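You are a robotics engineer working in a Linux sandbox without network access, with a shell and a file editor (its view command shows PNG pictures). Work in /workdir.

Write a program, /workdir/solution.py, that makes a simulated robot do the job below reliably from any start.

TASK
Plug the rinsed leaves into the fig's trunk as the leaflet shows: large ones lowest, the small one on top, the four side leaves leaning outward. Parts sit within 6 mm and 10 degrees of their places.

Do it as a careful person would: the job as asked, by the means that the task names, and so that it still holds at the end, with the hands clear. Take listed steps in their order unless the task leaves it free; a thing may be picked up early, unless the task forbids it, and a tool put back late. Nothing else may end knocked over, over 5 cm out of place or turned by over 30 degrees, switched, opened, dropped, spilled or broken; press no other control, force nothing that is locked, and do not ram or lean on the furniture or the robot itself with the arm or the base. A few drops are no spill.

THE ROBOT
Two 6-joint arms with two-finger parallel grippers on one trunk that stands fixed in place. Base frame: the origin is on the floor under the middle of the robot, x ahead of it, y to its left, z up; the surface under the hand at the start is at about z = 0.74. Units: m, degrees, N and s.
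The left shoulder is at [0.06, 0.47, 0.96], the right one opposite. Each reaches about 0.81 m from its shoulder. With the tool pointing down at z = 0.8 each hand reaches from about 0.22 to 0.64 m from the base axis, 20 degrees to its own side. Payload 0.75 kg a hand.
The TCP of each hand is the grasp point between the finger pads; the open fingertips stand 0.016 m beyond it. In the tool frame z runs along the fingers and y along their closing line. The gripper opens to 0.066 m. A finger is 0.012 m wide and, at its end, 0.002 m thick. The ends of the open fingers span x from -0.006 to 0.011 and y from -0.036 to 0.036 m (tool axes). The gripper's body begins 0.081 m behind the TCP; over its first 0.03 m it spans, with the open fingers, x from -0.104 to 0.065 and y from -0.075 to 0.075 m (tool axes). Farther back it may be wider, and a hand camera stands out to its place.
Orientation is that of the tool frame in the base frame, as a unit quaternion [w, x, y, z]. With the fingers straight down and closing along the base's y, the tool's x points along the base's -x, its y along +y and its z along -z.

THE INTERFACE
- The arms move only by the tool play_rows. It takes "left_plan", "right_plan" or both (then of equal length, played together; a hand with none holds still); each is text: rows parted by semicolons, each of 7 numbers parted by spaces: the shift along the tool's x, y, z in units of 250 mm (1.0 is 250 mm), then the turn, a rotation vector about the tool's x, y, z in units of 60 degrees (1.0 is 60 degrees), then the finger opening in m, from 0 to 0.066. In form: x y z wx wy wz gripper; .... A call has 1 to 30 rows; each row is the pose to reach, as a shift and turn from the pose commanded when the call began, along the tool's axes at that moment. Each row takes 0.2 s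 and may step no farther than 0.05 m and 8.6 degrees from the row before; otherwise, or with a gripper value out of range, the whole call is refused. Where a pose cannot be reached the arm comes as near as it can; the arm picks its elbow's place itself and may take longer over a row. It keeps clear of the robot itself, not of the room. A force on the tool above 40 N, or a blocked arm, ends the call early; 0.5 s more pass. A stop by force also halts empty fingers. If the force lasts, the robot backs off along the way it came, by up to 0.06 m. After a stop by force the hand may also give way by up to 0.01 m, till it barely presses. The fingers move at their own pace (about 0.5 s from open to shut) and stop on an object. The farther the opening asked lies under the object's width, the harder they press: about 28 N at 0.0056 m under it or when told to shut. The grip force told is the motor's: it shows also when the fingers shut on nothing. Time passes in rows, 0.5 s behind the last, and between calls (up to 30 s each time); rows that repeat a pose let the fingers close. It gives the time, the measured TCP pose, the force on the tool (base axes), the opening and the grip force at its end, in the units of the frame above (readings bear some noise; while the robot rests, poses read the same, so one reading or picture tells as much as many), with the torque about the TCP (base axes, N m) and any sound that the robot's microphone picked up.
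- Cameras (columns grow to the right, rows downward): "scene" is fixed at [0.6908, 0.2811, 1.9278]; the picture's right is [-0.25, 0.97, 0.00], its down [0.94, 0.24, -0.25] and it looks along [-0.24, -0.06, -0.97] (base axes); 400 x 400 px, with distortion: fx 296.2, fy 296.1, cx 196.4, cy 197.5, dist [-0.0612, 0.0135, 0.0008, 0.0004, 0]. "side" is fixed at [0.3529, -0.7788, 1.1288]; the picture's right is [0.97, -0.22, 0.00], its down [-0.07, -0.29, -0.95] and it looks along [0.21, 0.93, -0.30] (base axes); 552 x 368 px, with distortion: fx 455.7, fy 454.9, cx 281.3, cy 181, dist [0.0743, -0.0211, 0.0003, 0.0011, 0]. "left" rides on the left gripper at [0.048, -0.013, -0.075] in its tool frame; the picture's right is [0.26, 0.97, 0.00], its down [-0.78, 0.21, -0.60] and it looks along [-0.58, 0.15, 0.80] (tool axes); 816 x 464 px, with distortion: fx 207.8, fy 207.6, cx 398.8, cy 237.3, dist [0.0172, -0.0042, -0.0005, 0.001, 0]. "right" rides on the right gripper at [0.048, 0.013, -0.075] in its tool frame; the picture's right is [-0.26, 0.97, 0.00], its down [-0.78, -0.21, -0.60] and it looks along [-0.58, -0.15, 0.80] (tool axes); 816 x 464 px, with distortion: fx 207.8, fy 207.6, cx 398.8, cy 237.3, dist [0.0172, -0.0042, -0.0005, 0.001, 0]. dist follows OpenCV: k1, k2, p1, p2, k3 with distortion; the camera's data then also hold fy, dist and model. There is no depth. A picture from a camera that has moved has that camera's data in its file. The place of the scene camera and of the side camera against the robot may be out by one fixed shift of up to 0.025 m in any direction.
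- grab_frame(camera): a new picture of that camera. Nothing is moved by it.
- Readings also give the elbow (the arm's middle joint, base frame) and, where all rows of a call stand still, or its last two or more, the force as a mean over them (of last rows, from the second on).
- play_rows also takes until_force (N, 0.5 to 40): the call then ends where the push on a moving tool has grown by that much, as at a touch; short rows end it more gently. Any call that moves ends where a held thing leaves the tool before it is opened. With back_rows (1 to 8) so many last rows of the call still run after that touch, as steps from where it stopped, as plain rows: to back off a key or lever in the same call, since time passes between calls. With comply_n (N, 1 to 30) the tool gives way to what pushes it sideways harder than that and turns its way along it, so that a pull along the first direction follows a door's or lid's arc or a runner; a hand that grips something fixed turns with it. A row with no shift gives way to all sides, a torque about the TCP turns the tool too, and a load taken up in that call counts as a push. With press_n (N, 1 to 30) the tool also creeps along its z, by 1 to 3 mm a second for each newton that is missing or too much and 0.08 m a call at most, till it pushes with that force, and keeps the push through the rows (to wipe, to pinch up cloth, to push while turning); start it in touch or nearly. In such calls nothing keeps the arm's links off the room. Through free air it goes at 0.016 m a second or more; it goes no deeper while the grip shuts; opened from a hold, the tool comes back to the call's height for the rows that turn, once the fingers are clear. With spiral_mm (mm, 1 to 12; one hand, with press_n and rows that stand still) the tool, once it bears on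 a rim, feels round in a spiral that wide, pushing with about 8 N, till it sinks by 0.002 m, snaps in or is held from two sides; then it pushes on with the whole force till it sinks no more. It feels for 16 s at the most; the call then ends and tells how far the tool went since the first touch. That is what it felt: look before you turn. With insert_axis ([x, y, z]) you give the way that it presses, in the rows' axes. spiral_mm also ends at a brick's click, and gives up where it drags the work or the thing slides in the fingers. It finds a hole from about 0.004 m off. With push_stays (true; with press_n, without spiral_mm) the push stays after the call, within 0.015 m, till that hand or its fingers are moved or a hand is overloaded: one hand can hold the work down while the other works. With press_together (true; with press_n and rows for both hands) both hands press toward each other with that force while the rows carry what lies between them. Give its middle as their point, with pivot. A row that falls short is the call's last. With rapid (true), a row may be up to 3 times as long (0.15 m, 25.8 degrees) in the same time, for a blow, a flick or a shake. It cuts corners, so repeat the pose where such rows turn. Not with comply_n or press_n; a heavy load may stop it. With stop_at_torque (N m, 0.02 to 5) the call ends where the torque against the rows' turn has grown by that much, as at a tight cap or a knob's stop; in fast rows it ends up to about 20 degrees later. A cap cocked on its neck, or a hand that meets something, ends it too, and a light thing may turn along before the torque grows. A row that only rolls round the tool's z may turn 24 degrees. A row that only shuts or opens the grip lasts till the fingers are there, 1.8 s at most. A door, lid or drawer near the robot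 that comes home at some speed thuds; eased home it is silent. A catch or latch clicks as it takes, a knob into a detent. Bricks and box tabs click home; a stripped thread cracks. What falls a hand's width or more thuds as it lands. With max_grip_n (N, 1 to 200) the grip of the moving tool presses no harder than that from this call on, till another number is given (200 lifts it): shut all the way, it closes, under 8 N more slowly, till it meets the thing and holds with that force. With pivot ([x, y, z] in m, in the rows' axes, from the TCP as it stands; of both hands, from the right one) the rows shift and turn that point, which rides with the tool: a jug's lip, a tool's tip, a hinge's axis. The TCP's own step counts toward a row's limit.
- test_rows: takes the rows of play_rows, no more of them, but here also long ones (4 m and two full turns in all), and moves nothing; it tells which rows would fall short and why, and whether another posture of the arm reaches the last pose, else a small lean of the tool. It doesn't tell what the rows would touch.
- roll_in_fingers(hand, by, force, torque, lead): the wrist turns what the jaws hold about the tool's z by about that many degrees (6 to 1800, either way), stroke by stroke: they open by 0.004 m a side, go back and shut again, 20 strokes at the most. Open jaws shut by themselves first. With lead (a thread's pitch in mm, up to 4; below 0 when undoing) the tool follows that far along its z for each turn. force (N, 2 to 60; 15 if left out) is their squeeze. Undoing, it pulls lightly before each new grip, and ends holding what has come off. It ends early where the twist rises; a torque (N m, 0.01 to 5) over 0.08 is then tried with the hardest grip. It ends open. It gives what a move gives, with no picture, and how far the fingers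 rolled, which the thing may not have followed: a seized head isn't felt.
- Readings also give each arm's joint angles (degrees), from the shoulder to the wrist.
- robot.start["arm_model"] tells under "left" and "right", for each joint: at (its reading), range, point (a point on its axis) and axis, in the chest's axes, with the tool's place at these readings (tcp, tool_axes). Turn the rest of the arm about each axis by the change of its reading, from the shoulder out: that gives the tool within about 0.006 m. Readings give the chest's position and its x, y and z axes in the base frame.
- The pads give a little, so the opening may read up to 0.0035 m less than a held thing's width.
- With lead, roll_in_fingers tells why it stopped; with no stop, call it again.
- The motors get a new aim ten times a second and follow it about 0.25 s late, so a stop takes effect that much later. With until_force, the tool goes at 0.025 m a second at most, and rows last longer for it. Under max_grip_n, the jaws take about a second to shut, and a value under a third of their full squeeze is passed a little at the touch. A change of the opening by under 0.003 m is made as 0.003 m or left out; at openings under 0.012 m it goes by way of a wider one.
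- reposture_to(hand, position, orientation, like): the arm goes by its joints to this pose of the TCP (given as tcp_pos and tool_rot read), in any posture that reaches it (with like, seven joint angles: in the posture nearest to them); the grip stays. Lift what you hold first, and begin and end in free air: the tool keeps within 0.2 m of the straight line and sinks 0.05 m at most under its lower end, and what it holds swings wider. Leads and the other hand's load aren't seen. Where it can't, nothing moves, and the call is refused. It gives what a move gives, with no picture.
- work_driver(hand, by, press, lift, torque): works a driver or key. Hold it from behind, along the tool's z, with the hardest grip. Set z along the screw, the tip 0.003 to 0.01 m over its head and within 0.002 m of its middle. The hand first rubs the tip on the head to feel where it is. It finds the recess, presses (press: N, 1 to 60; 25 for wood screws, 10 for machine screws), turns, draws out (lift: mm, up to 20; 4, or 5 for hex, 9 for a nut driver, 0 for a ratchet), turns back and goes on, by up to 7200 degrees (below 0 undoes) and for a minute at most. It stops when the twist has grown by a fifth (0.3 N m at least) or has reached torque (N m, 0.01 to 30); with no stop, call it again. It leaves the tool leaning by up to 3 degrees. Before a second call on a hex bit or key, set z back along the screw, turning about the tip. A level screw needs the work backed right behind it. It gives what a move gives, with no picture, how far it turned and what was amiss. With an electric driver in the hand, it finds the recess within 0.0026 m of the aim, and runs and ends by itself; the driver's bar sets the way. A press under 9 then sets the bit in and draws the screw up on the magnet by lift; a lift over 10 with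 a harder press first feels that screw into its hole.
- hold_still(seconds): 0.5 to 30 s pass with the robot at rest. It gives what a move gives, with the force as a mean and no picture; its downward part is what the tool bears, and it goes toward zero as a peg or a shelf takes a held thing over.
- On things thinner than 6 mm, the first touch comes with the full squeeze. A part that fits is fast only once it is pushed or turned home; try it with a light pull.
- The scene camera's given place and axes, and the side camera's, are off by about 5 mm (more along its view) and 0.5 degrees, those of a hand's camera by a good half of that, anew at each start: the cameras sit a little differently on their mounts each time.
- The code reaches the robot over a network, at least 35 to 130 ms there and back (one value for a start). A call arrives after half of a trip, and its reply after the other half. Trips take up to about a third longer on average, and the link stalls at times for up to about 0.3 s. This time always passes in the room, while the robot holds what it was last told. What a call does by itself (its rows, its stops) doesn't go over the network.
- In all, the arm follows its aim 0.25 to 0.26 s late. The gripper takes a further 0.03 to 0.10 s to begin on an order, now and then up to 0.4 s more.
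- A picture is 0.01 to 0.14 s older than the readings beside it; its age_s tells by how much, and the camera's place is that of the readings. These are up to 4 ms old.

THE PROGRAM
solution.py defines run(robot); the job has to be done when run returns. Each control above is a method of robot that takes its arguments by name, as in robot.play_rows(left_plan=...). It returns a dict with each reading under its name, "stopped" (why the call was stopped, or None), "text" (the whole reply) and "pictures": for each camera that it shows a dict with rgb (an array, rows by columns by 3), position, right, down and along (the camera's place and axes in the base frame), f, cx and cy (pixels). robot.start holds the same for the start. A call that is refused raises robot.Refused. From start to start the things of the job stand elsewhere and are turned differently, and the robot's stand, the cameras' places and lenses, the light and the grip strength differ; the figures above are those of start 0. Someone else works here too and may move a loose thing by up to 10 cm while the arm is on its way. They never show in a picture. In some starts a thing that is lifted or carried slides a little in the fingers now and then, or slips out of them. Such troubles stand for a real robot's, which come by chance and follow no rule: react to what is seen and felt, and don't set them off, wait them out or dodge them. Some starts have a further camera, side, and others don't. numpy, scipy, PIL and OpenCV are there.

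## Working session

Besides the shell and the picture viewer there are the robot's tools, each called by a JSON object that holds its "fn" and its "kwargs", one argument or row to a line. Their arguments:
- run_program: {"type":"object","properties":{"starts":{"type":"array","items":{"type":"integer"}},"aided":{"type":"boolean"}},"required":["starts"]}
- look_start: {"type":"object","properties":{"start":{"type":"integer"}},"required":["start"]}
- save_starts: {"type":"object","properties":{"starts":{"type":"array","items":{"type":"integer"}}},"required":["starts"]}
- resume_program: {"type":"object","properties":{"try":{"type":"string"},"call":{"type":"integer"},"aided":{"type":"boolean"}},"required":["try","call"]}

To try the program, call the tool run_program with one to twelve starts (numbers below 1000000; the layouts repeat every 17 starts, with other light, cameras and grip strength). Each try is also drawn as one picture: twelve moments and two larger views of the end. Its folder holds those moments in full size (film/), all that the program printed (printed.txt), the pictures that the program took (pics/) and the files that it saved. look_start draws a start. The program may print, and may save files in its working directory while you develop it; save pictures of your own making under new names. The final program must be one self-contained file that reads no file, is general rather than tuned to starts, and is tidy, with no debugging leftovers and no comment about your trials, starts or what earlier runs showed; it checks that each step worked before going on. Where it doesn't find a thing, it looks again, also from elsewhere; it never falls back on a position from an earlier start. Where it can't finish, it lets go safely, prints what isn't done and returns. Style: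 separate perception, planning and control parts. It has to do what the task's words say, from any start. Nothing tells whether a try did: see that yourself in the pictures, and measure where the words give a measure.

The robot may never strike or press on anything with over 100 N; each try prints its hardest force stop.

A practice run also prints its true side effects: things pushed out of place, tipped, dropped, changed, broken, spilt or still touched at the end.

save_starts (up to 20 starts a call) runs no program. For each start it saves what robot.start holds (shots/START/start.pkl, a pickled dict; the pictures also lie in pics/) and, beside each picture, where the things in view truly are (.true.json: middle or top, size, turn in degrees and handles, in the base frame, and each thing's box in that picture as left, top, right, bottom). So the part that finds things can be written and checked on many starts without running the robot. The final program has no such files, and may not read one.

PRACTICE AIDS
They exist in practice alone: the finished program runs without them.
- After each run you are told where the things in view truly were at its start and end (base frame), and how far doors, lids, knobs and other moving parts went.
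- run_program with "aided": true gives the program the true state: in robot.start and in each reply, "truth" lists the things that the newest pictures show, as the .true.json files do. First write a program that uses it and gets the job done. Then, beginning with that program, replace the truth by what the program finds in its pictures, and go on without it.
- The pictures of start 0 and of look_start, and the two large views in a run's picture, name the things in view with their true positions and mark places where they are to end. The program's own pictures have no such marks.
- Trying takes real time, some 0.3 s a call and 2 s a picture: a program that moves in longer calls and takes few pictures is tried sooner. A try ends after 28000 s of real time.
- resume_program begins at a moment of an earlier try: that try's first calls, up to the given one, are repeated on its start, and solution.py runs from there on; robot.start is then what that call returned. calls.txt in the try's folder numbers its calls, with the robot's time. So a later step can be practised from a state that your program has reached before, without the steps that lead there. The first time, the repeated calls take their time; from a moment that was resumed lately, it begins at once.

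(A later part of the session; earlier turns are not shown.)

{"fn": "run_program", "kwargs": {
  "starts": [101,111,112,113,114,115,116,117,118,119,120,121]
}}

```text
start 101: the program ran to its end; ended at 785 s after 527 calls; force stops 0; side effects: none; picture: runs/039_start101/film.png
truly, at the start (base frame, m): potted fig trunk middle [0.597, -0.082, 0.829], turned -116.0 degrees; medium fig leaf middle [0.489, 0.326, 0.8], turned -25.0 degrees; small fig leaf middle [0.423, 0.241, 0.801], turned -25.0 degrees; large fig leaf middle [0.419, 0.127, 0.795], turned -25.0 degrees; large fig leaf middle [0.543, -0.305, 0.795], turned 32.0 degrees; medium fig leaf middle [0.582, -0.405, 0.8], turned 32.0 degrees; drying block middle [0.41, 0.247, 0.751], turned -115.0 degrees
truly, at the end (base frame, m): potted fig trunk middle [0.576, -0.067, 0.829], turned -107.0 degrees; medium fig leaf middle [0.512, -0.05, 0.923], turned 163.0 degrees; small fig leaf middle [0.562, -0.063, 0.957], turned 163.0 degrees; large fig leaf middle [0.599, 0.016, 0.891], turned 73.0 degrees; large fig leaf middle [0.55, -0.149, 0.891], turned -107.0 degrees; medium fig leaf middle [0.639, -0.084, 0.923], turned -17.0 degrees; drying block middle [0.41, 0.247, 0.751], turned -115.0 degrees
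#244 undone [] back True [26. 10.] END calls 527 pics 244 t 784.8 real 1382 cpu 154

start 111: the program ran to its end; ended at 843 s after 513 calls; force stops 0; side effects: none; picture: runs/039_start111/film.png
truly, at the start (base frame, m): potted fig trunk middle [0.604, -0.066, 0.829], turned -108.0 degrees; medium fig leaf middle [0.517, 0.358, 0.8], turned 31.0 degrees; small fig leaf middle [0.551, 0.256, 0.801], turned 31.0 degrees; large fig leaf middle [0.643, 0.188, 0.795], turned 31.0 degrees; large fig leaf middle [0.588, -0.317, 0.795], turned 36.0 degrees; medium fig leaf middle [0.632, -0.414, 0.8], turned 36.0 degrees
truly, at the end (base frame, m): potted fig trunk middle [0.576, -0.055, 0.829], turned -119.0 degrees; medium fig leaf middle [0.519, -0.024, 0.923], turned 151.0 degrees; small fig leaf middle [0.564, -0.048, 0.957], turned 151.0 degrees; large fig leaf middle [0.616, 0.022, 0.891], turned 61.0 degrees; large fig leaf middle [0.535, -0.13, 0.891], turned -119.0 degrees; medium fig leaf middle [0.634, -0.087, 0.923], turned -29.0 degrees; drying block middle [0.537, 0.25, 0.751], turned -59.0 degrees
#242 undone [] back True [30.  9.] END calls 513 pics 242 t 842.9 real 1427 cpu 155

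start 112: the program ran to its end; ended at 1053 s after 664 calls; force stops 0; side effects: none; picture: runs/039_start112/film.png
truly, at the start (base frame, m): potted fig trunk middle [0.602, -0.083, 0.829], turned -124.0 degrees; medium fig leaf middle [0.493, 0.327, 0.8], turned -14.0 degrees; small fig leaf middle [0.446, 0.23, 0.801], turned -14.0 degrees; large fig leaf middle [0.464, 0.118, 0.795], turned -14.0 degrees; large fig leaf middle [0.538, -0.266, 0.795], turned 7.0 degrees; medium fig leaf middle [0.53, -0.373, 0.8], turned 7.0 degrees; drying block middle [0.432, 0.234, 0.751], turned -104.0 degrees; drying block middle [0.486, -0.325, 0.751], turned -83.0 degrees
truly, at the end (base frame, m): potted fig trunk middle [0.46, -0.032, 0.829], turned -124.0 degrees; medium fig leaf middle [0.406, 0.004, 0.923], turned 146.0 degrees; small fig leaf middle [0.448, -0.025, 0.957], turned 143.0 degrees; large fig leaf middle [0.509, 0.039, 0.891], turned 56.0 degrees; large fig leaf middle [0.411, -0.104, 0.891], turned -124.0 degrees; medium fig leaf middle [0.515, -0.069, 0.923], turned -34.0 degrees; drying block middle [0.431, 0.234, 0.751], turned -104.0 degrees; drying block middle [0.486, -0.326, 0.751], turned -83.0 degrees
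#172 Trying again: there is no free way for the right arm.
#270 Trying again: there is no free way for the right arm.
#271 Trying again: there is no free way for the right arm.
#272 Trying again: there is no free way for the right arm.
#273 Trying again: there is no free way for the right arm.
#274 Trying again: there is no free way for the right arm.
#275 Trying again: there is no free way for the right arm.
#276 Trying again: there is no free way for the right arm.
#277 Trying again: there is no free way for the right arm.
#278 Trying again: there is no free way for the right arm.
#279 Trying again: there is no free way for the right arm.
#280 Trying again: there is no free way for the right arm.
#281 Trying again: there is no free way for the right arm.
#283 undone [] back False [152.   1.] END calls 664 pics 283 t 1053.4 real 1747 cpu 303

start 113: the program ran to its end; ended at 834 s after 563 calls; force stops 0; side effects: none; picture: runs/039_start113/film.png
truly, at the start (base frame, m): potted fig trunk middle [0.583, -0.018, 0.829], turned -104.0 degrees; medium fig leaf middle [0.486, 0.242, 0.8], turned -27.0 degrees; small fig leaf middle [0.418, 0.159, 0.801], turned -27.0 degrees; large fig leaf middle [0.411, 0.045, 0.795], turned -27.0 degrees; large fig leaf middle [0.499, -0.191, 0.795], turned -11.0 degrees; medium fig leaf middle [0.458, -0.29, 0.8], turned -11.0 degrees; drying block middle [0.405, 0.165, 0.751], turned -117.0 degrees; drying block middle [0.432, -0.231, 0.751], turned -101.0 degrees
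truly, at the end (base frame, m): potted fig trunk middle [0.581, -0.013, 0.829], turned -105.0 degrees; medium fig leaf middle [0.517, 0.004, 0.923], turned 165.0 degrees; small fig leaf middle [0.566, -0.011, 0.957], turned 165.0 degrees; large fig leaf middle [0.601, 0.071, 0.891], turned 75.0 degrees; large fig leaf middle [0.558, -0.096, 0.891], turned -105.0 degrees; medium fig leaf middle [0.644, -0.03, 0.923], turned -15.0 degrees; drying block middle [0.407, 0.165, 0.751], turned -116.0 degrees; drying block middle [0.431, -0.232, 0.751], turned -101.0 degrees
#226 Trying again: the left arm is being held back.
#251 undone [] back True [4. 1.] END calls 563 pics 251 t 834.4 real 1440 cpu 146

start 114: the program ran to its end; ended at 869 s after 573 calls; force stops 0; side effects: none; picture: runs/039_start114/film.png
truly, at the start (base frame, m): potted fig trunk middle [0.628, -0.093, 0.829], turned -60.0 degrees; medium fig leaf middle [0.518, 0.262, 0.8], turned -6.0 degrees; small fig leaf middle [0.483, 0.16, 0.801], turned -6.0 degrees; large fig leaf middle [0.515, 0.051, 0.795], turned -6.0 degrees; large fig leaf middle [0.48, -0.252, 0.795], turned -33.0 degrees; medium fig leaf middle [0.405, -0.328, 0.8], turned -33.0 degrees; drying block middle [0.403, -0.264, 0.751], turned -123.0 degrees
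truly, at the end (base frame, m): potted fig trunk middle [0.62, -0.095, 0.829], turned -60.0 degrees; medium fig leaf middle [0.677, -0.062, 0.923], turned 30.0 degrees; small fig leaf middle [0.633, -0.088, 0.957], turned 30.0 degrees; large fig leaf middle [0.579, -0.019, 0.891], turned 120.0 degrees; large fig leaf middle [0.664, -0.17, 0.891], turned -60.0 degrees; medium fig leaf middle [0.563, -0.128, 0.923], turned -150.0 degrees; drying block middle [0.402, -0.265, 0.751], turned -123.0 degrees; drying block middle [0.466, 0.163, 0.751], turned -97.0 degrees
#249 undone [] back True [7. 1.] END calls 573 pics 249 t 869.2 real 1485 cpu 162

start 115: the program ran to its end; ended at 809 s after 514 calls; force stops 0; side effects: none; picture: runs/039_start115/film.png
truly, at the start (base frame, m): potted fig trunk middle [0.642, -0.076, 0.829], turned -97.0 degrees; medium fig leaf middle [0.512, 0.307, 0.8], turned -7.0 degrees; small fig leaf middle [0.475, 0.206, 0.801], turned -7.0 degrees; large fig leaf middle [0.505, 0.096, 0.795], turned -7.0 degrees; large fig leaf middle [0.587, -0.256, 0.795], turned 10.0 degrees; medium fig leaf middle [0.584, -0.363, 0.8], turned 10.0 degrees; drying block middle [0.538, -0.318, 0.751], turned -80.0 degrees
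truly, at the end (base frame, m): potted fig trunk middle [0.63, -0.086, 0.829], turned -93.0 degrees; medium fig leaf middle [0.695, -0.091, 0.923], turned -3.0 degrees; small fig leaf middle [0.644, -0.086, 0.957], turned -3.0 degrees; large fig leaf middle [0.633, 0.0, 0.891], turned 87.0 degrees; large fig leaf middle [0.626, -0.172, 0.891], turned -93.0 degrees; medium fig leaf middle [0.564, -0.082, 0.923], turned 177.0 degrees; drying block middle [0.46, 0.208, 0.751], turned -98.0 degrees; drying block middle [0.539, -0.318, 0.751], turned -80.0 degrees
#64 Trying again: there is no free way back for the left arm.
#234 undone [] back True [16.  2.] END calls 514 pics 234 t 809.1 real 1365 cpu 144

start 116: the program ran to its end; ended at 746 s after 501 calls; force stops 0; side effects: none; picture: runs/039_start116/film.png
truly, at the start (base frame, m): potted fig trunk middle [0.613, -0.089, 0.829], turned -113.0 degrees; medium fig leaf middle [0.455, 0.26, 0.8], turned 25.0 degrees; small fig leaf middle [0.479, 0.155, 0.801], turned 25.0 degrees; large fig leaf middle [0.563, 0.078, 0.795], turned 25.0 degrees; large fig leaf middle [0.604, -0.287, 0.795], turned -25.0 degrees; medium fig leaf middle [0.541, -0.373, 0.8], turned -25.0 degrees; drying block middle [0.466, 0.149, 0.751], turned -65.0 degrees; drying block middle [0.529, -0.31, 0.751], turned -115.0 degrees
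truly, at the end (base frame, m): potted fig trunk middle [0.6, -0.055, 0.829], turned -112.0 degrees; medium fig leaf middle [0.539, -0.033, 0.923], turned 158.0 degrees; small fig leaf middle [0.586, -0.051, 0.957], turned 158.0 degrees; large fig leaf middle [0.632, 0.025, 0.891], turned 68.0 degrees; large fig leaf middle [0.566, -0.135, 0.891], turned -112.0 degrees; medium fig leaf middle [0.661, -0.079, 0.923], turned -22.0 degrees; drying block middle [0.465, 0.15, 0.751], turned -65.0 degrees; drying block middle [0.528, -0.31, 0.751], turned -114.0 degrees
#231 undone [] back True [37.  1.] END calls 501 pics 231 t 746.3 real 1311 cpu 139

start 117: the program ran to its end; ended at 796 s after 540 calls; force stops 0; side effects: none; picture: runs/039_start117/film.png
truly, at the start (base frame, m): potted fig trunk middle [0.614, -0.071, 0.829], turned -116.0 degrees; medium fig leaf middle [0.447, 0.284, 0.8], turned 23.0 degrees; small fig leaf middle [0.466, 0.178, 0.801], turned 23.0 degrees; large fig leaf middle [0.547, 0.098, 0.795], turned 23.0 degrees; large fig leaf middle [0.585, -0.223, 0.795], turned -29.0 degrees; medium fig leaf middle [0.517, -0.305, 0.8], turned -29.0 degrees; drying block middle [0.453, 0.173, 0.751], turned -67.0 degrees
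truly, at the end (base frame, m): potted fig trunk middle [0.603, -0.06, 0.829], turned -115.0 degrees; medium fig leaf middle [0.543, -0.034, 0.923], turned 155.0 degrees; small fig leaf middle [0.59, -0.054, 0.957], turned 155.0 degrees; large fig leaf middle [0.64, 0.018, 0.891], turned 65.0 degrees; large fig leaf middle [0.566, -0.138, 0.891], turned -115.0 degrees; medium fig leaf middle [0.664, -0.086, 0.923], turned -25.0 degrees; drying block middle [0.454, 0.173, 0.751], turned -67.0 degrees; drying block middle [0.509, -0.241, 0.751], turned -119.0 degrees
#241 undone [] back True [15.  2.] END calls 540 pics 241 t 795.9 real 1373 cpu 152

start 118: the program ran to its end; ended at 882 s after 571 calls; force stops 0; side effects: none; picture: runs/039_start118/film.png
truly, at the start (base frame, m): potted fig trunk middle [0.597, -0.082, 0.829], turned -116.0 degrees; medium fig leaf middle [0.489, 0.326, 0.8], turned -25.0 degrees; small fig leaf middle [0.423, 0.241, 0.801], turned -25.0 degrees; large fig leaf middle [0.419, 0.127, 0.795], turned -25.0 degrees; large fig leaf middle [0.543, -0.305, 0.795], turned 32.0 degrees; medium fig leaf middle [0.582, -0.405, 0.8], turned 32.0 degrees; drying block middle [0.41, 0.247, 0.751], turned -115.0 degrees
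truly, at the end (base frame, m): potted fig trunk middle [0.575, -0.07, 0.829], turned -125.0 degrees; medium fig leaf middle [0.521, -0.033, 0.923], turned 145.0 degrees; small fig leaf middle [0.563, -0.062, 0.957], turned 145.0 degrees; large fig leaf middle [0.623, 0.002, 0.891], turned 55.0 degrees; large fig leaf middle [0.527, -0.142, 0.893], turned -125.0 degrees; medium fig leaf middle [0.627, -0.109, 0.923], turned -35.0 degrees; drying block middle [0.41, 0.248, 0.751], turned -115.0 degrees
#259 undone [] back True [27. 10.] END calls 571 pics 259 t 882.1 real 1492 cpu 168

start 119: the program ran to its end; ended at 807 s after 506 calls; force stops 0; side effects: none; picture: runs/039_start119/film.png
truly, at the start (base frame, m): potted fig trunk middle [0.593, -0.051, 0.829], turned -85.0 degrees; medium fig leaf middle [0.523, 0.287, 0.8], turned 10.0 degrees; small fig leaf middle [0.518, 0.18, 0.801], turned 10.0 degrees; large fig leaf middle [0.579, 0.084, 0.795], turned 10.0 degrees; large fig leaf middle [0.521, -0.212, 0.795], turned 1.0 degrees; medium fig leaf middle [0.501, -0.318, 0.8], turned 1.0 degrees; drying block middle [0.463, -0.266, 0.751], turned -89.0 degrees
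truly, at the end (base frame, m): potted fig trunk middle [0.592, -0.057, 0.829], turned -86.0 degrees; medium fig leaf middle [0.657, -0.054, 0.923], turned 4.0 degrees; small fig leaf middle [0.606, -0.057, 0.957], turned 3.0 degrees; large fig leaf middle [0.585, 0.029, 0.891], turned 94.0 degrees; large fig leaf middle [0.597, -0.143, 0.891], turned -86.0 degrees; medium fig leaf middle [0.526, -0.062, 0.923], turned -176.0 degrees; drying block middle [0.463, -0.266, 0.751], turned -89.0 degrees; drying block middle [0.503, 0.18, 0.751], turned -81.0 degrees
#231 undone [] back True [6. 1.] END calls 506 pics 231 t 807.2 real 1332 cpu 143

start 120: the program ran to its end; ended at 924 s after 610 calls; force stops 0; side effects: none; picture: runs/039_start120/film.png
truly, at the start (base frame, m): potted fig trunk middle [0.585, -0.07, 0.829], turned -76.0 degrees; medium fig leaf middle [0.498, 0.267, 0.8], turned 18.0 degrees; small fig leaf middle [0.508, 0.16, 0.801], turned 18.0 degrees; large fig leaf middle [0.582, 0.073, 0.795], turned 18.0 degrees; large fig leaf middle [0.479, -0.225, 0.795], turned 20.0 degrees; medium fig leaf middle [0.494, -0.331, 0.8], turned 20.0 degrees; drying block middle [0.442, -0.294, 0.751], turned -70.0 degrees; drying block middle [0.494, 0.156, 0.751], turned -72.0 degrees
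truly, at the end (base frame, m): potted fig trunk middle [0.584, -0.075, 0.829], turned -75.0 degrees; medium fig leaf middle [0.648, -0.06, 0.923], turned 15.0 degrees; small fig leaf middle [0.598, -0.072, 0.957], turned 15.0 degrees; large fig leaf middle [0.562, 0.008, 0.891], turned 105.0 degrees; large fig leaf middle [0.608, -0.159, 0.891], turned -75.0 degrees; medium fig leaf middle [0.521, -0.092, 0.923], turned -165.0 degrees; drying block middle [0.442, -0.295, 0.751], turned -70.0 degrees; drying block middle [0.493, 0.156, 0.751], turned -72.0 degrees
#16 Trying again: the large leaf of the long block did not come out of its hole.
#258 undone [] back True [6. 1.] END calls 610 pics 258 t 923.6 real 1515 cpu 165

start 121: the program ran to its end; ended at 760 s after 524 calls; force stops 0; side effects: none; picture: runs/039_start121/film.png
truly, at the start (base frame, m): potted fig trunk middle [0.595, -0.037, 0.829], turned -77.0 degrees; medium fig leaf middle [0.443, 0.304, 0.8], turned 9.0 degrees; small fig leaf middle [0.437, 0.197, 0.801], turned 9.0 degrees; large fig leaf middle [0.498, 0.1, 0.795], turned 9.0 degrees; large fig leaf middle [0.482, -0.195, 0.795], turned 19.0 degrees; medium fig leaf middle [0.496, -0.301, 0.8], turned 19.0 degrees; drying block middle [0.423, 0.194, 0.751], turned -81.0 degrees; drying block middle [0.444, -0.264, 0.751], turned -71.0 degrees
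truly, at the end (base frame, m): potted fig trunk middle [0.595, -0.045, 0.829], turned -77.0 degrees; medium fig leaf middle [0.659, -0.029, 0.923], turned 13.0 degrees; small fig leaf middle [0.609, -0.041, 0.957], turned 13.0 degrees; large fig leaf middle [0.575, 0.039, 0.891], turned 103.0 degrees; large fig leaf middle [0.615, -0.129, 0.891], turned -77.0 degrees; medium fig leaf middle [0.531, -0.06, 0.923], turned -167.0 degrees; drying block middle [0.445, -0.263, 0.751], turned -71.0 degrees; drying block middle [0.423, 0.196, 0.751], turned -81.0 degrees
#236 undone [] back True [7. 1.] END calls 524 pics 236 t 760.4 real 1353 cpu 149
```

```bash
cd /workdir; ls; wc -l src/*; ls runs/039_start112; tail -60 runs/039_start112/trace.txt
```

```text
__pycache__
build.sh
dev
pics
runs
sheet.py
shots
solution.py
src
start0
tmp
  168 src/a_geom.py
  177 src/b_models.py
  188 src/c_vision.py
  315 src/d_world.py
  416 src/e_plan.py
  145 src/f_arm.py
  523 src/g_work.py
 1932 total
calls.txt
film
film.png
log.pkl
pics
printed.txt
solution.py
trace.txt
   #280 s sees pot: True n338 s0.86 m0 [ 0.  0. -0.  0. -0. -0.]
   #280 s sees long block: True n96 s0.96 m0 [-0.1 -0.   0.1  0.  -0.  -0. ]
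   #280 s sees short block: True n69 s0.87 m0 [ 0.  -0.  -0.1 -0.  -0.1 -0. ]
[c649 t1020 r1710 cpu280] put_pot_back 
[c649 t1020 r1711 cpu280] push_pot right
 [c649 t1020 r1711 cpu280] rest left
 [c649 t1020 r1711 cpu280] travel right
 [c649 t1020 r1716 cpu286] rest left
Trying again: there is no free way for the right arm.
[c649 t1020 r1722 cpu291] recover 
 [c649 t1020 r1722 cpu291] withdraw left
 [c649 t1020 r1722 cpu291] rest left
 [c650 t1033 r1726 cpu291] withdraw right
 [c650 t1033 r1726 cpu291] rest right
 [c651 t1034 r1727 cpu291] withdraw left
 [c651 t1034 r1727 cpu291] rest left
 [c652 t1035 r1727 cpu291] withdraw right
 [c652 t1035 r1727 cpu291] rest right
[c653 t1036 r1728 cpu291] survey 
   #281 s sees pot: True n335 s0.86 m0 [-0.  0. -0. -0. -0. -0.]
   #281 s sees long block: True n96 s0.96 m0 [-0.  -0.   0.1  0.  -0.  -0. ]
   #281 s sees short block: True n69 s0.87 m0 [ 0.  -0.  -0.  -0.  -0.1 -0. ]
[c654 t1036 r1729 cpu292] put_pot_back 
[c654 t1036 r1729 cpu292] push_pot right
 [c654 t1036 r1729 cpu292] rest left
 [c654 t1036 r1729 cpu292] travel right
 [c654 t1036 r1734 cpu297] rest left
Trying again: there is no free way for the right arm.
[c654 t1036 r1739 cpu302] recover 
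 [c654 t1036 r1739 cpu302] withdraw left
 [c654 t1036 r1739 cpu302] rest left
 [c655 t1047 r1742 cpu302] withdraw right
 [c655 t1047 r1742 cpu302] rest right
 [c656 t1048 r1743 cpu302] withdraw left
 [c656 t1048 r1743 cpu302] rest left
 [c657 t1049 r1743 cpu302] withdraw right
 [c657 t1049 r1743 cpu302] rest right
[c658 t1049 r1743 cpu302] survey 
   #282 s sees pot: True n340 s0.85 m0 [ 0.  0. -0.  0. -0. -0.]
   #282 s sees long block: True n96 s0.96 m0 [-0.  -0.   0.1  0.  -0.  -0. ]
   #282 s sees short block: True n69 s0.88 m0 [ 0. -0. -0. -0. -0. -0.]
 [c659 t1049 r1744 cpu302] rest left
 [c659 t1049 r1744 cpu302] rest right
   #283 s sees large leaf : True n68 s0.95 m1 [-0.   0.1 -0.  -0.2  0.   0.2]
   #283 s sees large leaf : True n71 s0.93 m0 [ 0.1 -0.  -0.1 -0.   0.  -0.3]
   #283 s sees medium leaf: True n51 s0.88 m0 [-0.  -0.1 -0.   0.2 -0.1 -0.1]
   #283 s sees medium leaf: True n63 s0.90 m1 [ 0.1 -0.   0.1  0.1  0.5  0.1]
   #283 s sees small leaf : True n48 s0.79 m0 [-0.1  0.  -0.1 -0.4 -0.1 -0.2]
[c660 t1049 r1745 cpu303] inspect 
[c660 t1049 r1745 cpu303] leave 
[c660 t1049 r1745 cpu303] recover 
 [c660 t1049 r1745 cpu303] withdraw left
 [c660 t1049 r1745 cpu303] rest left
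 [c661 t1051 r1746 cpu303] withdraw right
 [c661 t1051 r1746 cpu303] rest right
 [c662 t1052 r1746 cpu303] withdraw left
 [c662 t1052 r1746 cpu303] rest left
 [c663 t1053 r1746 cpu303] withdraw right
 [c663 t1053 r1746 cpu303] rest right
undone [] back False [152.   1.] END calls 664 pics 283 t 1053.4 real 1747 cpu 303
```

```bash
cd /workdir; cat src/e_plan.py
```

```text
# ==================================================================== planning

NARROW, AJAR, WIDE = 16 * MM, 26 * MM, 58 * MM  # openings of the fingers


def other_hand(name):
    return HANDS[1 - HANDS.index(name)]


def grip(azimuth, pitch, height, roll=0):
    """The tool's pose in the frame of a leaf that it holds at this height; in degrees and millimetres."""
    axes = pointing(azimuth * DEG, pitch * DEG, roll * DEG)
    return pose(UP * height * MM - axes @ PAD, axes)


def backed(T, way):
    return T @ pose(-UP * way)


def raised(T, way):
    return pose(UP * way) @ T


def blade_of(size):
    cloud = leaf_shape(size).cloud
    return cloud[cloud[:, 2] > STEM + 2 * MM]


DRAWING_GRIPS = [(1 - abs(azimuth) / 300 - abs(pitch - 25) / 100, grip(azimuth, pitch, 14.5))
                 for azimuth in range(-60, 61, 10) for pitch in (20, 25, 32, 40)]
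PEG_GRIPS = [[grip(azimuth, -90, height) for azimuth in range(0, 360, 90)] for height in (-12, -15.5)]  # deep, shallow
PLUGGING_GRIPS = [grip(azimuth, pitch, height) for azimuth in np.arange(90, 271, 7.5)
                  for pitch, height in ((0, 15), (8, 14), (16, 14), (45, 19))]
PICKING_GRIPS = {"stem": [grip(azimuth, pitch, 15, roll) for azimuth in range(0, 360, 15)
                          for pitch in (-15, 0, 20, 40, 55) for roll in (0, 180)],
                 "peg": [grip(azimuth, pitch, -11, roll) for azimuth in range(0, 360, 90)
                         for pitch in (-90, -65, -40, -15, 0, 20) for roll in (0, 180)]}
POT_GRIPS = [grip(azimuth, pitch, 167 if pitch > 0 else 161) for pitch in (30, 20, 40, 10, 55, -12)
             for azimuth in range(0, 360, 90)]
POT_PUSHES = [backed(pose([-38 * MM, 0, height * MM], pointing(0, pitch * DEG, roll * DEG)), 16 * MM)
              for height in (32, 42) for pitch, roll in ((25, 0), (30, 0), (36, 0), (44, 0), (45, 180), (55, 180))]
STANDOFF = 70 * MM


@functools.cache
def surroundings(size):
    """The points of the plant around a socket, in the frame of its seat; the leaves that are in may droop and sway."""
    seat, clouds = SEATS[size][0], [pot_shape().cloud]
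    for earlier in ("large",) if size == "large" else ("large", "medium"):
        clouds += [apply(T @ nudge(spread(0, sway)), leaf_shape(earlier).cloud) for T in SEATS[earlier] if T is not seat
                   for sway in (0, [0, 4, 2], [0, 4, -2])]
    return apply(inv(seat), np.vstack(clouds))


def finger_room(size, G):
    """The room that a grip leaves the hand as it brings a leaf over its socket, lets go of it and draws back."""
    going = [inv(backed(G, way * MM)) for way in (0, 10, 25)]
    coming = [inv(backed(raised(G, PEG + rise * MM), way * MM)) for way, rise in ((0, -6), (0, 8), (25, 12), (60, 14))]
    shape = hand_shape(NARROW)
    return min(*(shape.distance(apply(T, surroundings(size))) for T in going + coming),
               *(shape.distance(apply(T, blade_of(size))) + 1.5 * MM for T in going))


@functools.cache
def plugging_grips(size):
    """The grips that suit a socket of this size, each with its merit."""
    rooms = np.array([finger_room(size, G) for G in PLUGGING_GRIPS])
    return [(merit, G) for merit, G in zip(rooms / rooms.max(), PLUGGING_GRIPS) if merit > 0.55]


class Room:
    """The free space for one arm, with what it holds, among all else that is known."""

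    LEVERS = np.array([0.8, 0.8, 0.6, 0.3, 0.35, 0.17])  # about how far the hand or its load swings per radian

    def __init__(self, world, name, opening=None, without=(), extra=()):
        self.hand, other = world.hands[name], world.hands[other_hand(name)]
        self.chain, self.limit = self.hand.parent.chain, world.limit
        loads = [leaf for leaf in world.riders(self.hand) if leaf not in without]
        self.shapes = [self.hand.shape if opening is None else hand_shape(opening)]
        self.shapes += [leaf.shape.moved(leaf.local) for leaf in loads]
        self.hull = np.vstack([shape.cloud[ConvexHull(shape.cloud).vertices] for shape in self.shapes])
        clouds = [apply(body.pose, body.shape.cloud) for body in world.things([self.hand, *loads, *without])]
        if other not in without:
            clouds += [corners(point, 25 * MM) for point in np.linspace(*other.links(other.parent.readings)[1:], 8)]
        self.cloud = np.vstack([np.zeros((1, 3)), *clouds, *extra])

    def clearance(self, q):
        """The least distance from the hand, its load and the forearm to anything else."""
        T, elbow, wrist = self.hand.links(q)
        x, y, z = apply(T, self.hull).T
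        plate = np.maximum(x - PLATE[0], z - PLATE[1]).min()
        mast = min(np.hypot(x, y).min(), length(wrist[:2]) - 35 * MM) - MAST
        cloud, offsets, forearm = apply(inv(T), self.cloud), self.cloud[::3] - elbow, wrist - elbow
        beside = offsets - np.clip(offsets @ forearm / (forearm @ forearm), 0, 1)[:, None] * forearm
        return min(z.min() - TABLE, self.limit - x.max(), plate, mast, length(beside).min() - 35 * MM,
                   *(shape.distance(cloud) for shape in self.shapes))

    def least(self, poses):
        return min(-1 if q is None else self.clearance(q) for q in map(self.hand.joints, poses))

    def route(self, start, goal):
        """Postures that lead from start to goal by straight moves of the joints; None if none are found."""
        ends = [(q, self.clearance(q)) for q in (start, goal)]

        def way(a, b):
            return np.abs(a - b) @ self.LEVERS

        def free_share(a, b):
            done = share = 0
            while share < 1:
                q = a + (b - a) * share
                spare = self.clearance(q) - min(22 * MM, *(room - 3 * MM + 0.04 * way(q, end) for end, room in ends))
                if spare < 0:
                    return done
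                done, share = share, share + (spare + 12 * MM) / max(way(a, b), MM)
            return 1

        def grow(tree, via):
            for path in sorted(tree, key=lambda path: 0.1 * len(path) + way(path[-1], via))[:2]:
                if (share := free_share(path[-1], via)) == 1:
                    tree.append(path + [via])
                    return tree[-1]
                if share * way(path[-1], via) > 50 * MM:
                    tree.append(path + [path[-1] + 0.7 * share * (via - path[-1])])
            return None

        def shortened(path):
            far = next((k for k in range(len(path) - 1, 1, -1) if free_share(path[0], path[k]) == 1), 1)
            return [path[far]] + (shortened(path[far:]) if far < len(path) - 1 else [])

        if free_share(start, goal) == 1:
            return [goal]
        trees = [[start]], [[goal]]
        for width in np.linspace(8, 50, 400) * DEG:
            near = start + (goal - start) * np.clip(RANDOM.uniform(-0.3, 1.3), 0, 1)
            via = near + width * (RANDOM.normal(size=6) * [0.6, 0.5, 0.5, 1, 1, 1] + [-0.2, -0.7, 0, 0, 0, 0])
            if self.chain.leeway(via) > 0 and self.clearance(via) > 22 * MM:
                out, back = (grow(tree, via) for tree in trees)
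                if out and back:
                    return shortened(out + back[-2::-1])
        return None


def best_of(options, rough, fine, most=40):
    """The option with the highest fine merit, and that merit; the cheap rough merit must be an upper bound of it."""
    best = -np.inf, None
    for bound, option in sorted(((rough(option), option) for option in options), key=lambda pair: -pair[0])[:most]:
        if bound <= max(best[0], 0):
            break
        best = max(best, (min(bound, fine(option)), option), key=lambda pair: pair[0])
    return best


def effort(world, name, T):
    """How far the joints of an arm are from the pose T; about 1 for a very long way."""
    hand = world.hands[name]
    q = hand.joints(T)
    return 1 if q is None else np.abs(q - hand.parent.readings) @ Room.LEVERS / 3


def rest_pose(name):
    side = 1 if name == "left" else -1
    return pose([0.27, 0.22 * side, 1.08], pointing(-90 * DEG * side, 10 * DEG))


def plugging_poses(T):
    """The hand's poses from afar, over the socket, and with the leaf seated."""
    return [backed(raised(T, PEG + 14 * MM), STANDOFF), raised(T, PEG + 5 * MM), T]


def plan_plugging(world, leaf, seats, pot, grips=None, away=None):
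    """The merit of the best way to plug a leaf in, with its seat and grip; it ignores collisions if away is None."""
    hand = world.hands[leaf.hand]
    options = [(merit, seat, G) for seat in seats for merit, G in grips or plugging_grips(leaf.size)]
    if away is None:
        return max((min(merit, hand.ease([pot @ seat @ G])) for merit, seat, G in options), default=-1), None
    room = Room(world, leaf.hand, NARROW, [world.pot, *world.hands.values(), *world.riders(world.pot), leaf, *away])
    return best_of(options, lambda o: min(o[0], hand.ease(plugging_poses(pot @ o[1] @ o[2]))),
                   lambda o: room.least(plugging_poses(pot @ o[1] @ o[2])) / (15 * MM))


def grip_merit(world, leaf, seat):
    """How well the grip that a hand has on a leaf serves for plugging it into this seat."""
    G = inv(leaf.local)
    return plan_plugging(world, leaf, [seat], world.pot.pose, [(finger_room(leaf.size, G) / (6 * MM), G)], [])[0]


def free_seats(world, size):
    return [seat for seat in SEATS[size] if all(gap(seat, leaf.local)[0] > 15 * MM for leaf in world.riders(world.pot))]


def plan_seats(world, leaves, pot, thorough=True):
    """Shares the free seats out among leaves of one size. Returns the least merit and a seat for each leaf."""
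    seats = free_seats(world, leaves[0].size)
    gone = world.leaves[:world.leaves.index(leaves[0])]
    merits = [[plan_plugging(world, leaf, [seat], pot, away=gone + leaves[:k] if thorough else None)[0]
               for seat in seats] for k, leaf in enumerate(leaves)]
    merit, order = max((min(row[k] for row, k in zip(merits, order)), order)
                       for order in itertools.permutations(range(len(seats)), len(leaves)))
    return merit, [seats[k] for k in order]


def workability(world, leaves, pot, thorough=True):
    """The least merit of plugging these leaves in, with the pot at this pose."""
    groups = itertools.groupby(leaves, lambda leaf: leaf.size)
    return min((plan_seats(world, list(group), pot, thorough)[0] for _, group in groups), default=1)


def pot_way_is_free(world, start, goal):
    others = [body for body in world.things([world.pot, *world.hands.values()]) if world.pot not in body.lineage()]
    cloud = np.vstack([apply(body.pose, body.shape.cloud[::4]) for body in others])[:, :2]
    gaps = [length(cloud - point).min() - POT_RADIUS for point in np.linspace(start[:2, 3], goal[:2, 3], 8)]
    return min(gaps) > min(15 * MM, gaps[0] - MM) and gaps[-1] > 15 * MM


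def astray(T, home):
    """How far a thing stands from its home, and by how much it is turned."""
    return length((T - home)[:2, 3]), abs(wrap(heading(T) - heading(home)))


def pot_holds(world):
    """The ways in which a free hand can take the pot by its top socket: a merit, the hand's name and the grip."""
    pot, hands, holds = world.pot, world.hands, []
    crown = apply(pot.pose, pot.shape.cloud[pot.shape.cloud[:, 2] < 150 * MM])
    for name in (name for name in HANDS if not world.riders(hands[name])):
        room = Room(world, name, AJAR, [pot, *hands.values()], [crown])
        for G in POT_GRIPS:
            poses = [backed(pot.pose @ G, way) for way in (STANDOFF, 30 * MM, 0)]
            if (ease := hands[name].ease(poses)) > 0 and (spare := room.least(poses)) > 2.5 * MM:
                holds.append((min(ease, 0.5 + spare / (20 * MM)), name, G))
    return holds


def plan_carrying(world, holds, goal):
    """The best of the holds for carrying the pot to the goal, with its merit."""
    pot, hands = world.pot, world.hands
    rooms = {name: Room(world, name, AJAR, [pot, *hands.values(), *world.riders(pot)]) for name in HANDS}

    def poses(G):
        way = [raised(between(pot.pose, goal, share) @ G, 25 * MM) for share in np.linspace(0, 1, 5)]
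        return [pot.pose @ G, *way, goal @ G, backed(goal @ G, STANDOFF)]

    return best_of(holds, lambda o: min(o[0], hands[o[1]].ease(poses(o[2]))),
                   lambda o: rooms[o[1]].least(poses(o[2])) / (10 * MM))


def plan_workplace(world, leaves, holds):
    """A pose to carry the pot to, near its home, at which the arms reach the sockets of these leaves."""
    def rough(T):
        distance, turn = astray(T, home)
        reach = max((world.hands[name].ease([T @ G]) for _, name, G in holds), default=0)
        cost = (distance + 0.12 * turn) * (1 if leaves else 8)
        return np.exp(-cost) * min(reach, workability(world, leaves, T, False), 0.9 if leaves else 0.5)

    def fine(T):
        drawings = [plan_drawing(world, leaf, T)[0] for leaf in leaves[:2] if leaf.parent in world.blocks]
        return min(workability(world, leaves, T), plan_carrying(world, holds, T)[0], *drawings)

    home, offsets = world.home(), RANDOM.uniform([-0.2, -0.13, -70 * DEG], [0, 0.15, 70 * DEG], (700, 3))
    offsets *= 1 if leaves else np.linspace(0, 0.8, len(offsets))[:, None]
    places = [upright(home[:3, 3] + [x, y, 0], heading(home) + turn) for x, y, turn in offsets]
    return best_of([T for T in places if pot_way_is_free(world, world.pot.pose, T)], rough, fine)


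def plan_push(world):
    """A hand, its pose against the pot's wall, and a way to push that brings the pot nearer to its home; or None."""
    pot, hands, home = world.pot, world.hands, world.home()
    rooms = {name: Room(world, name, WIDE, [pot, *hands.values()]) for name in HANDS}
    ahead = {name: Room(world, name, WIDE, [pot, *hands.values(), *world.riders(pot)]) for name in HANDS}

    def poses(T, way):
        return [backed(T, STANDOFF), T, pose(way / 2) @ T, pose(way) @ T, backed(pose(way) @ T, STANDOFF)]

    def left(way):
        return max(astray(pose(way) @ pot.pose, home)[0], 20 * MM) / astray(pot.pose, home)[0]

    def spare(name, T, way):
        return min(rooms[name].least(poses(T, way)[:2]), ahead[name].least(poses(T, way)))

    ways = [rot(UP * turn) @ (home - pot.pose)[:3, 3] * [1, 1, 0] * np.cos(turn) * share
            for turn in np.arange(-45, 46, 15) * DEG for share in (0.9, 0.7, 0.5)]
    ways = [way for way in ways if length(way) > 15 * MM and pot_way_is_free(world, pot.pose, pose(way) @ pot.pose)]
    options = [(name, upright(pot.pose[:3, 3], bearing(way)) @ G, way)
               for way in ways for name in HANDS for G in POT_PUSHES]
    merit, option = best_of(options, lambda o: (1 - left(o[2])) * min(2 * hands[o[0]].ease(poses(*o[1:])), 1),
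                            lambda o: spare(*o) / (12 * MM), 300)
    return option if merit > 0.2 else None


def plan_drawing(world, leaf, pot, seats=()):
    """The grip to draw a leaf out of its block; best one that also serves for plugging it into one of the seats."""
    hand, T = world.hands[leaf.hand], leaf.pose
    wanted = [(1.5 + merit, G) for merit, G in plugging_grips(leaf.size)
              if plan_plugging(world, leaf, seats, pot, [(merit, G)])[0] > 0.7]
    room = Room(world, leaf.hand, NARROW, [leaf, world.pot, *world.hands.values()],
                [apply(T, blade_of(leaf.size)), apply(pot, world.pot.shape.cloud)])

    def spare(G):
        return room.least([backed(T @ G, way) for way in (0, 30 * MM, STANDOFF)])

    return best_of(wanted + DRAWING_GRIPS,
                   lambda o: o[0] * hand.ease([T @ o[1], backed(T @ o[1], STANDOFF), raised(T @ o[1], 40 * MM)]),
                   lambda o: o[0] * min(spare(o[1]) / (4 * MM), 1))


def plan_picking(world, leaf):
    """A hand and its grip to pick a leaf up, and the hand that can then get at the stem to plug it in."""
    T, hands, blade = leaf.pose, world.hands, apply(leaf.pose, blade_of(leaf.size))
    rooms = {name: Room(world, name, NARROW + 4 * MM, [leaf, *hands.values()], [blade]) for name in HANDS}
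    options = [(merit * RANDOM.uniform(0.8, 1), name, backed(G, way), name if part == "stem" else other_hand(name))
               for name in HANDS for part, grips in PICKING_GRIPS.items() for G in grips
               for merit, way in ((1, 0), (0.6, 3 * MM))]

    def poses(G):
        return [backed(T @ G, STANDOFF), backed(T @ G, 30 * MM), T @ G, raised(T @ G, 50 * MM)]

    def liking(option):
        merit, _, G, plugger = option
        return merit * (1 - 0.5 * abs((T @ G)[2, 1])) * (1 if plugger == leaf.hand else 0.3)

    return best_of(options, lambda o: liking(o) * hands[o[1]].ease(poses(o[2])),
                   lambda o: liking(o) * rooms[o[1]].least(poses(o[2])[:3]) / (6 * MM), len(options))


def plan_shoving(world, leaf):
    """A hand, its pose with the fingertips beside a fallen leaf, and the way that shoves it to a freer place."""
    hands = world.hands
    beside = {name: Room(world, name, NARROW, hands.values()) for name in HANDS}
    ahead = {name: Room(world, name, NARROW, [leaf, *hands.values()]) for name in HANDS}
    around, cloud = KDTree(ahead["left"].cloud), apply(leaf.pose, leaf.shape.cloud[::4])

    def freedom(shift):
        x = cloud[:, 0] + shift[0]
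        return min(around.query(cloud + shift)[0].min(), x.min() - PLATE[0], world.limit - 0.13 - x.max(), 0.1) / 0.1

    def poses(T, way):
        return [raised(T, STANDOFF), T, pose(way / 2) @ T, pose(way) @ T, raised(pose(way) @ T, STANDOFF)]

    options, present = [], freedom(0 * UP)
    for x, y, _ in apply(leaf.pose, midrib_of(leaf.size, RANDOM.uniform(0, 0.9, 1000))[0] * MM):
        toward, far = rot(UP * RANDOM.uniform(-np.pi, np.pi)) @ AHEAD, RANDOM.uniform(30, 90) * MM
        if freedom(toward * far / 2) > present - 0.05:
            merit = 0.3 + freedom(toward * far) - present
            for azimuth, pitch, roll, run_up in RANDOM.uniform([-180, 40, -180, 30], [180, 90, 180, 70], (3, 4)):
                axes = pointing(azimuth * DEG, pitch * DEG, roll * DEG)
                T = pose([x, y, TABLE + 10 * MM] - toward * run_up * MM - axes @ FINGERTIP, axes)
                options += [(merit, name, T, toward * (far + (run_up - 20) * MM)) for name in HANDS]
    return best_of(options, lambda o: o[0] * min(2 * hands[o[1]].ease(poses(*o[2:])), 1),
                   lambda o: beside[o[1]].least([o[2]]) > 3 * MM and ahead[o[1]].least(poses(*o[2:])) / (4 * MM), 2000)


def plan_laying(world, leaf):
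    """A pose of the hand in which its leaf lies on a free part of the table, or hangs as low over it as can be."""
    name = world.holder(leaf)
    room = Room(world, name)
    options = [pose(RANDOM.uniform([0.3, -0.3, TABLE + 4 * MM], [0.45, 0.3, TABLE + 40 * MM])) @ T @ inv(leaf.local)
               for T in lying_poses(leaf.size, 1500)]
    return best_of(options,
                   lambda T: room.hand.ease([T, raised(T, STANDOFF)]) * (1 + 10 * (TABLE - (T @ leaf.local)[2, 3])),
                   lambda T: room.least([T, raised(T, STANDOFF)]) / (3 * MM), 500)


def sharing(leaf, grips):
    """Those of the grips that leave room for the hand that holds the leaf."""
    holder, taker = hand_shape(NARROW), hand_shape(NARROW + 4 * MM)
    return [G for G in grips if all(holder.distance(apply(leaf.local @ backed(G, way), taker.cloud)) > 2 * MM
                                    for way in (0, 30 * MM))]


def plan_meeting(world, leaf, giver, grips):
    """A pose of a leaf, over free table, at which the other hand can take it; with the best of its grips."""
    taker, held = other_hand(giver), inv(leaf.local)
    rooms = [Room(world, giver, without=[world.hands[taker]]), Room(world, taker, AJAR, [leaf, world.hands[giver]])]

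    def poses(option):
        T, G = option
        return [[T @ held, backed(T @ held, STANDOFF)], [T @ G, backed(T @ G, STANDOFF)]]

    def rough(option):
        mine, yours = poses(option)
        if (ease := world.hands[giver].ease(mine)) < 0.5 or (ease := min(ease, world.hands[taker].ease(yours))) < 0.5:
            return 0
        x, _, z = apply(option[0], leaf.shape.cloud.mean(0))
        risk = z - 0.9 + 3 * max(0.32 - x, 0)
        return ease - risk - 0.5 * (effort(world, giver, mine[0]) + effort(world, taker, yours[0]))

    places = RANDOM.uniform([0.27, -0.08, 0.9], [0.36, 0.08, 1.1], (4000, 3))
    turns = Rotation.random(len(places), RANDOM).as_matrix()
    options = [(pose(p, R), G) for p, R, G in zip(places, turns, itertools.cycle(grips))]
    return best_of(options, rough, lambda o: min(room.least(p) for room, p in zip(rooms, poses(o))) / (35 * MM), 150)


def plan_view(world, name, points, nearest, pitches=(10, 70), across=np.zeros(3)):
    """A pose of the hand from which its camera sees these points, if wanted across another line of sight."""
    hand, camera, centre = world.hands[name], world.cameras[name], points.mean(0)
    room = Room(world, name, WIDE)
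    screens, fingers = world.scenery(np.eye(4), world.things([hand])), hand_shape(WIDE).moved(inv(camera.local))
    options = []
    for azimuth, pitch, roll, far in RANDOM.uniform([-180, pitches[0], -100, 0], [180, pitches[1], 100, 1], (1200, 4)):
        axes = pointing(azimuth * DEG, pitch * DEG, roll * DEG)
        sight = axes @ unit([-0.2, 0, 1])
        merit = 1 - 0.2 * far - 0.7 * abs(sight @ across)
        options.append((merit, pose(centre - sight * (nearest + 0.07 * far) - axes @ camera.local[:3, 3], axes)))

    def fine(option):
        if room.least([option[1]]) < 23 * MM:
            return 0
        eye, seen = apply(option[1], camera.local[:3, 3]), apply(inv(option[1] @ camera.local), points)
        shown = np.isinf(fingers.hits(np.zeros(3), seen).min(1)) & (np.abs(seen[:, 1]) < seen[:, 2])
        return option[0] * np.mean(shown & (screens.hits(eye, points).min(1) > length(points - eye) - 10 * MM))

    merit, option = best_of(options, lambda o: o[0] * hand.ease([o[1]]) - 0.3 * effort(world, name, o[1]), fine, 150)
    return option[1] if merit > 0 else None
```

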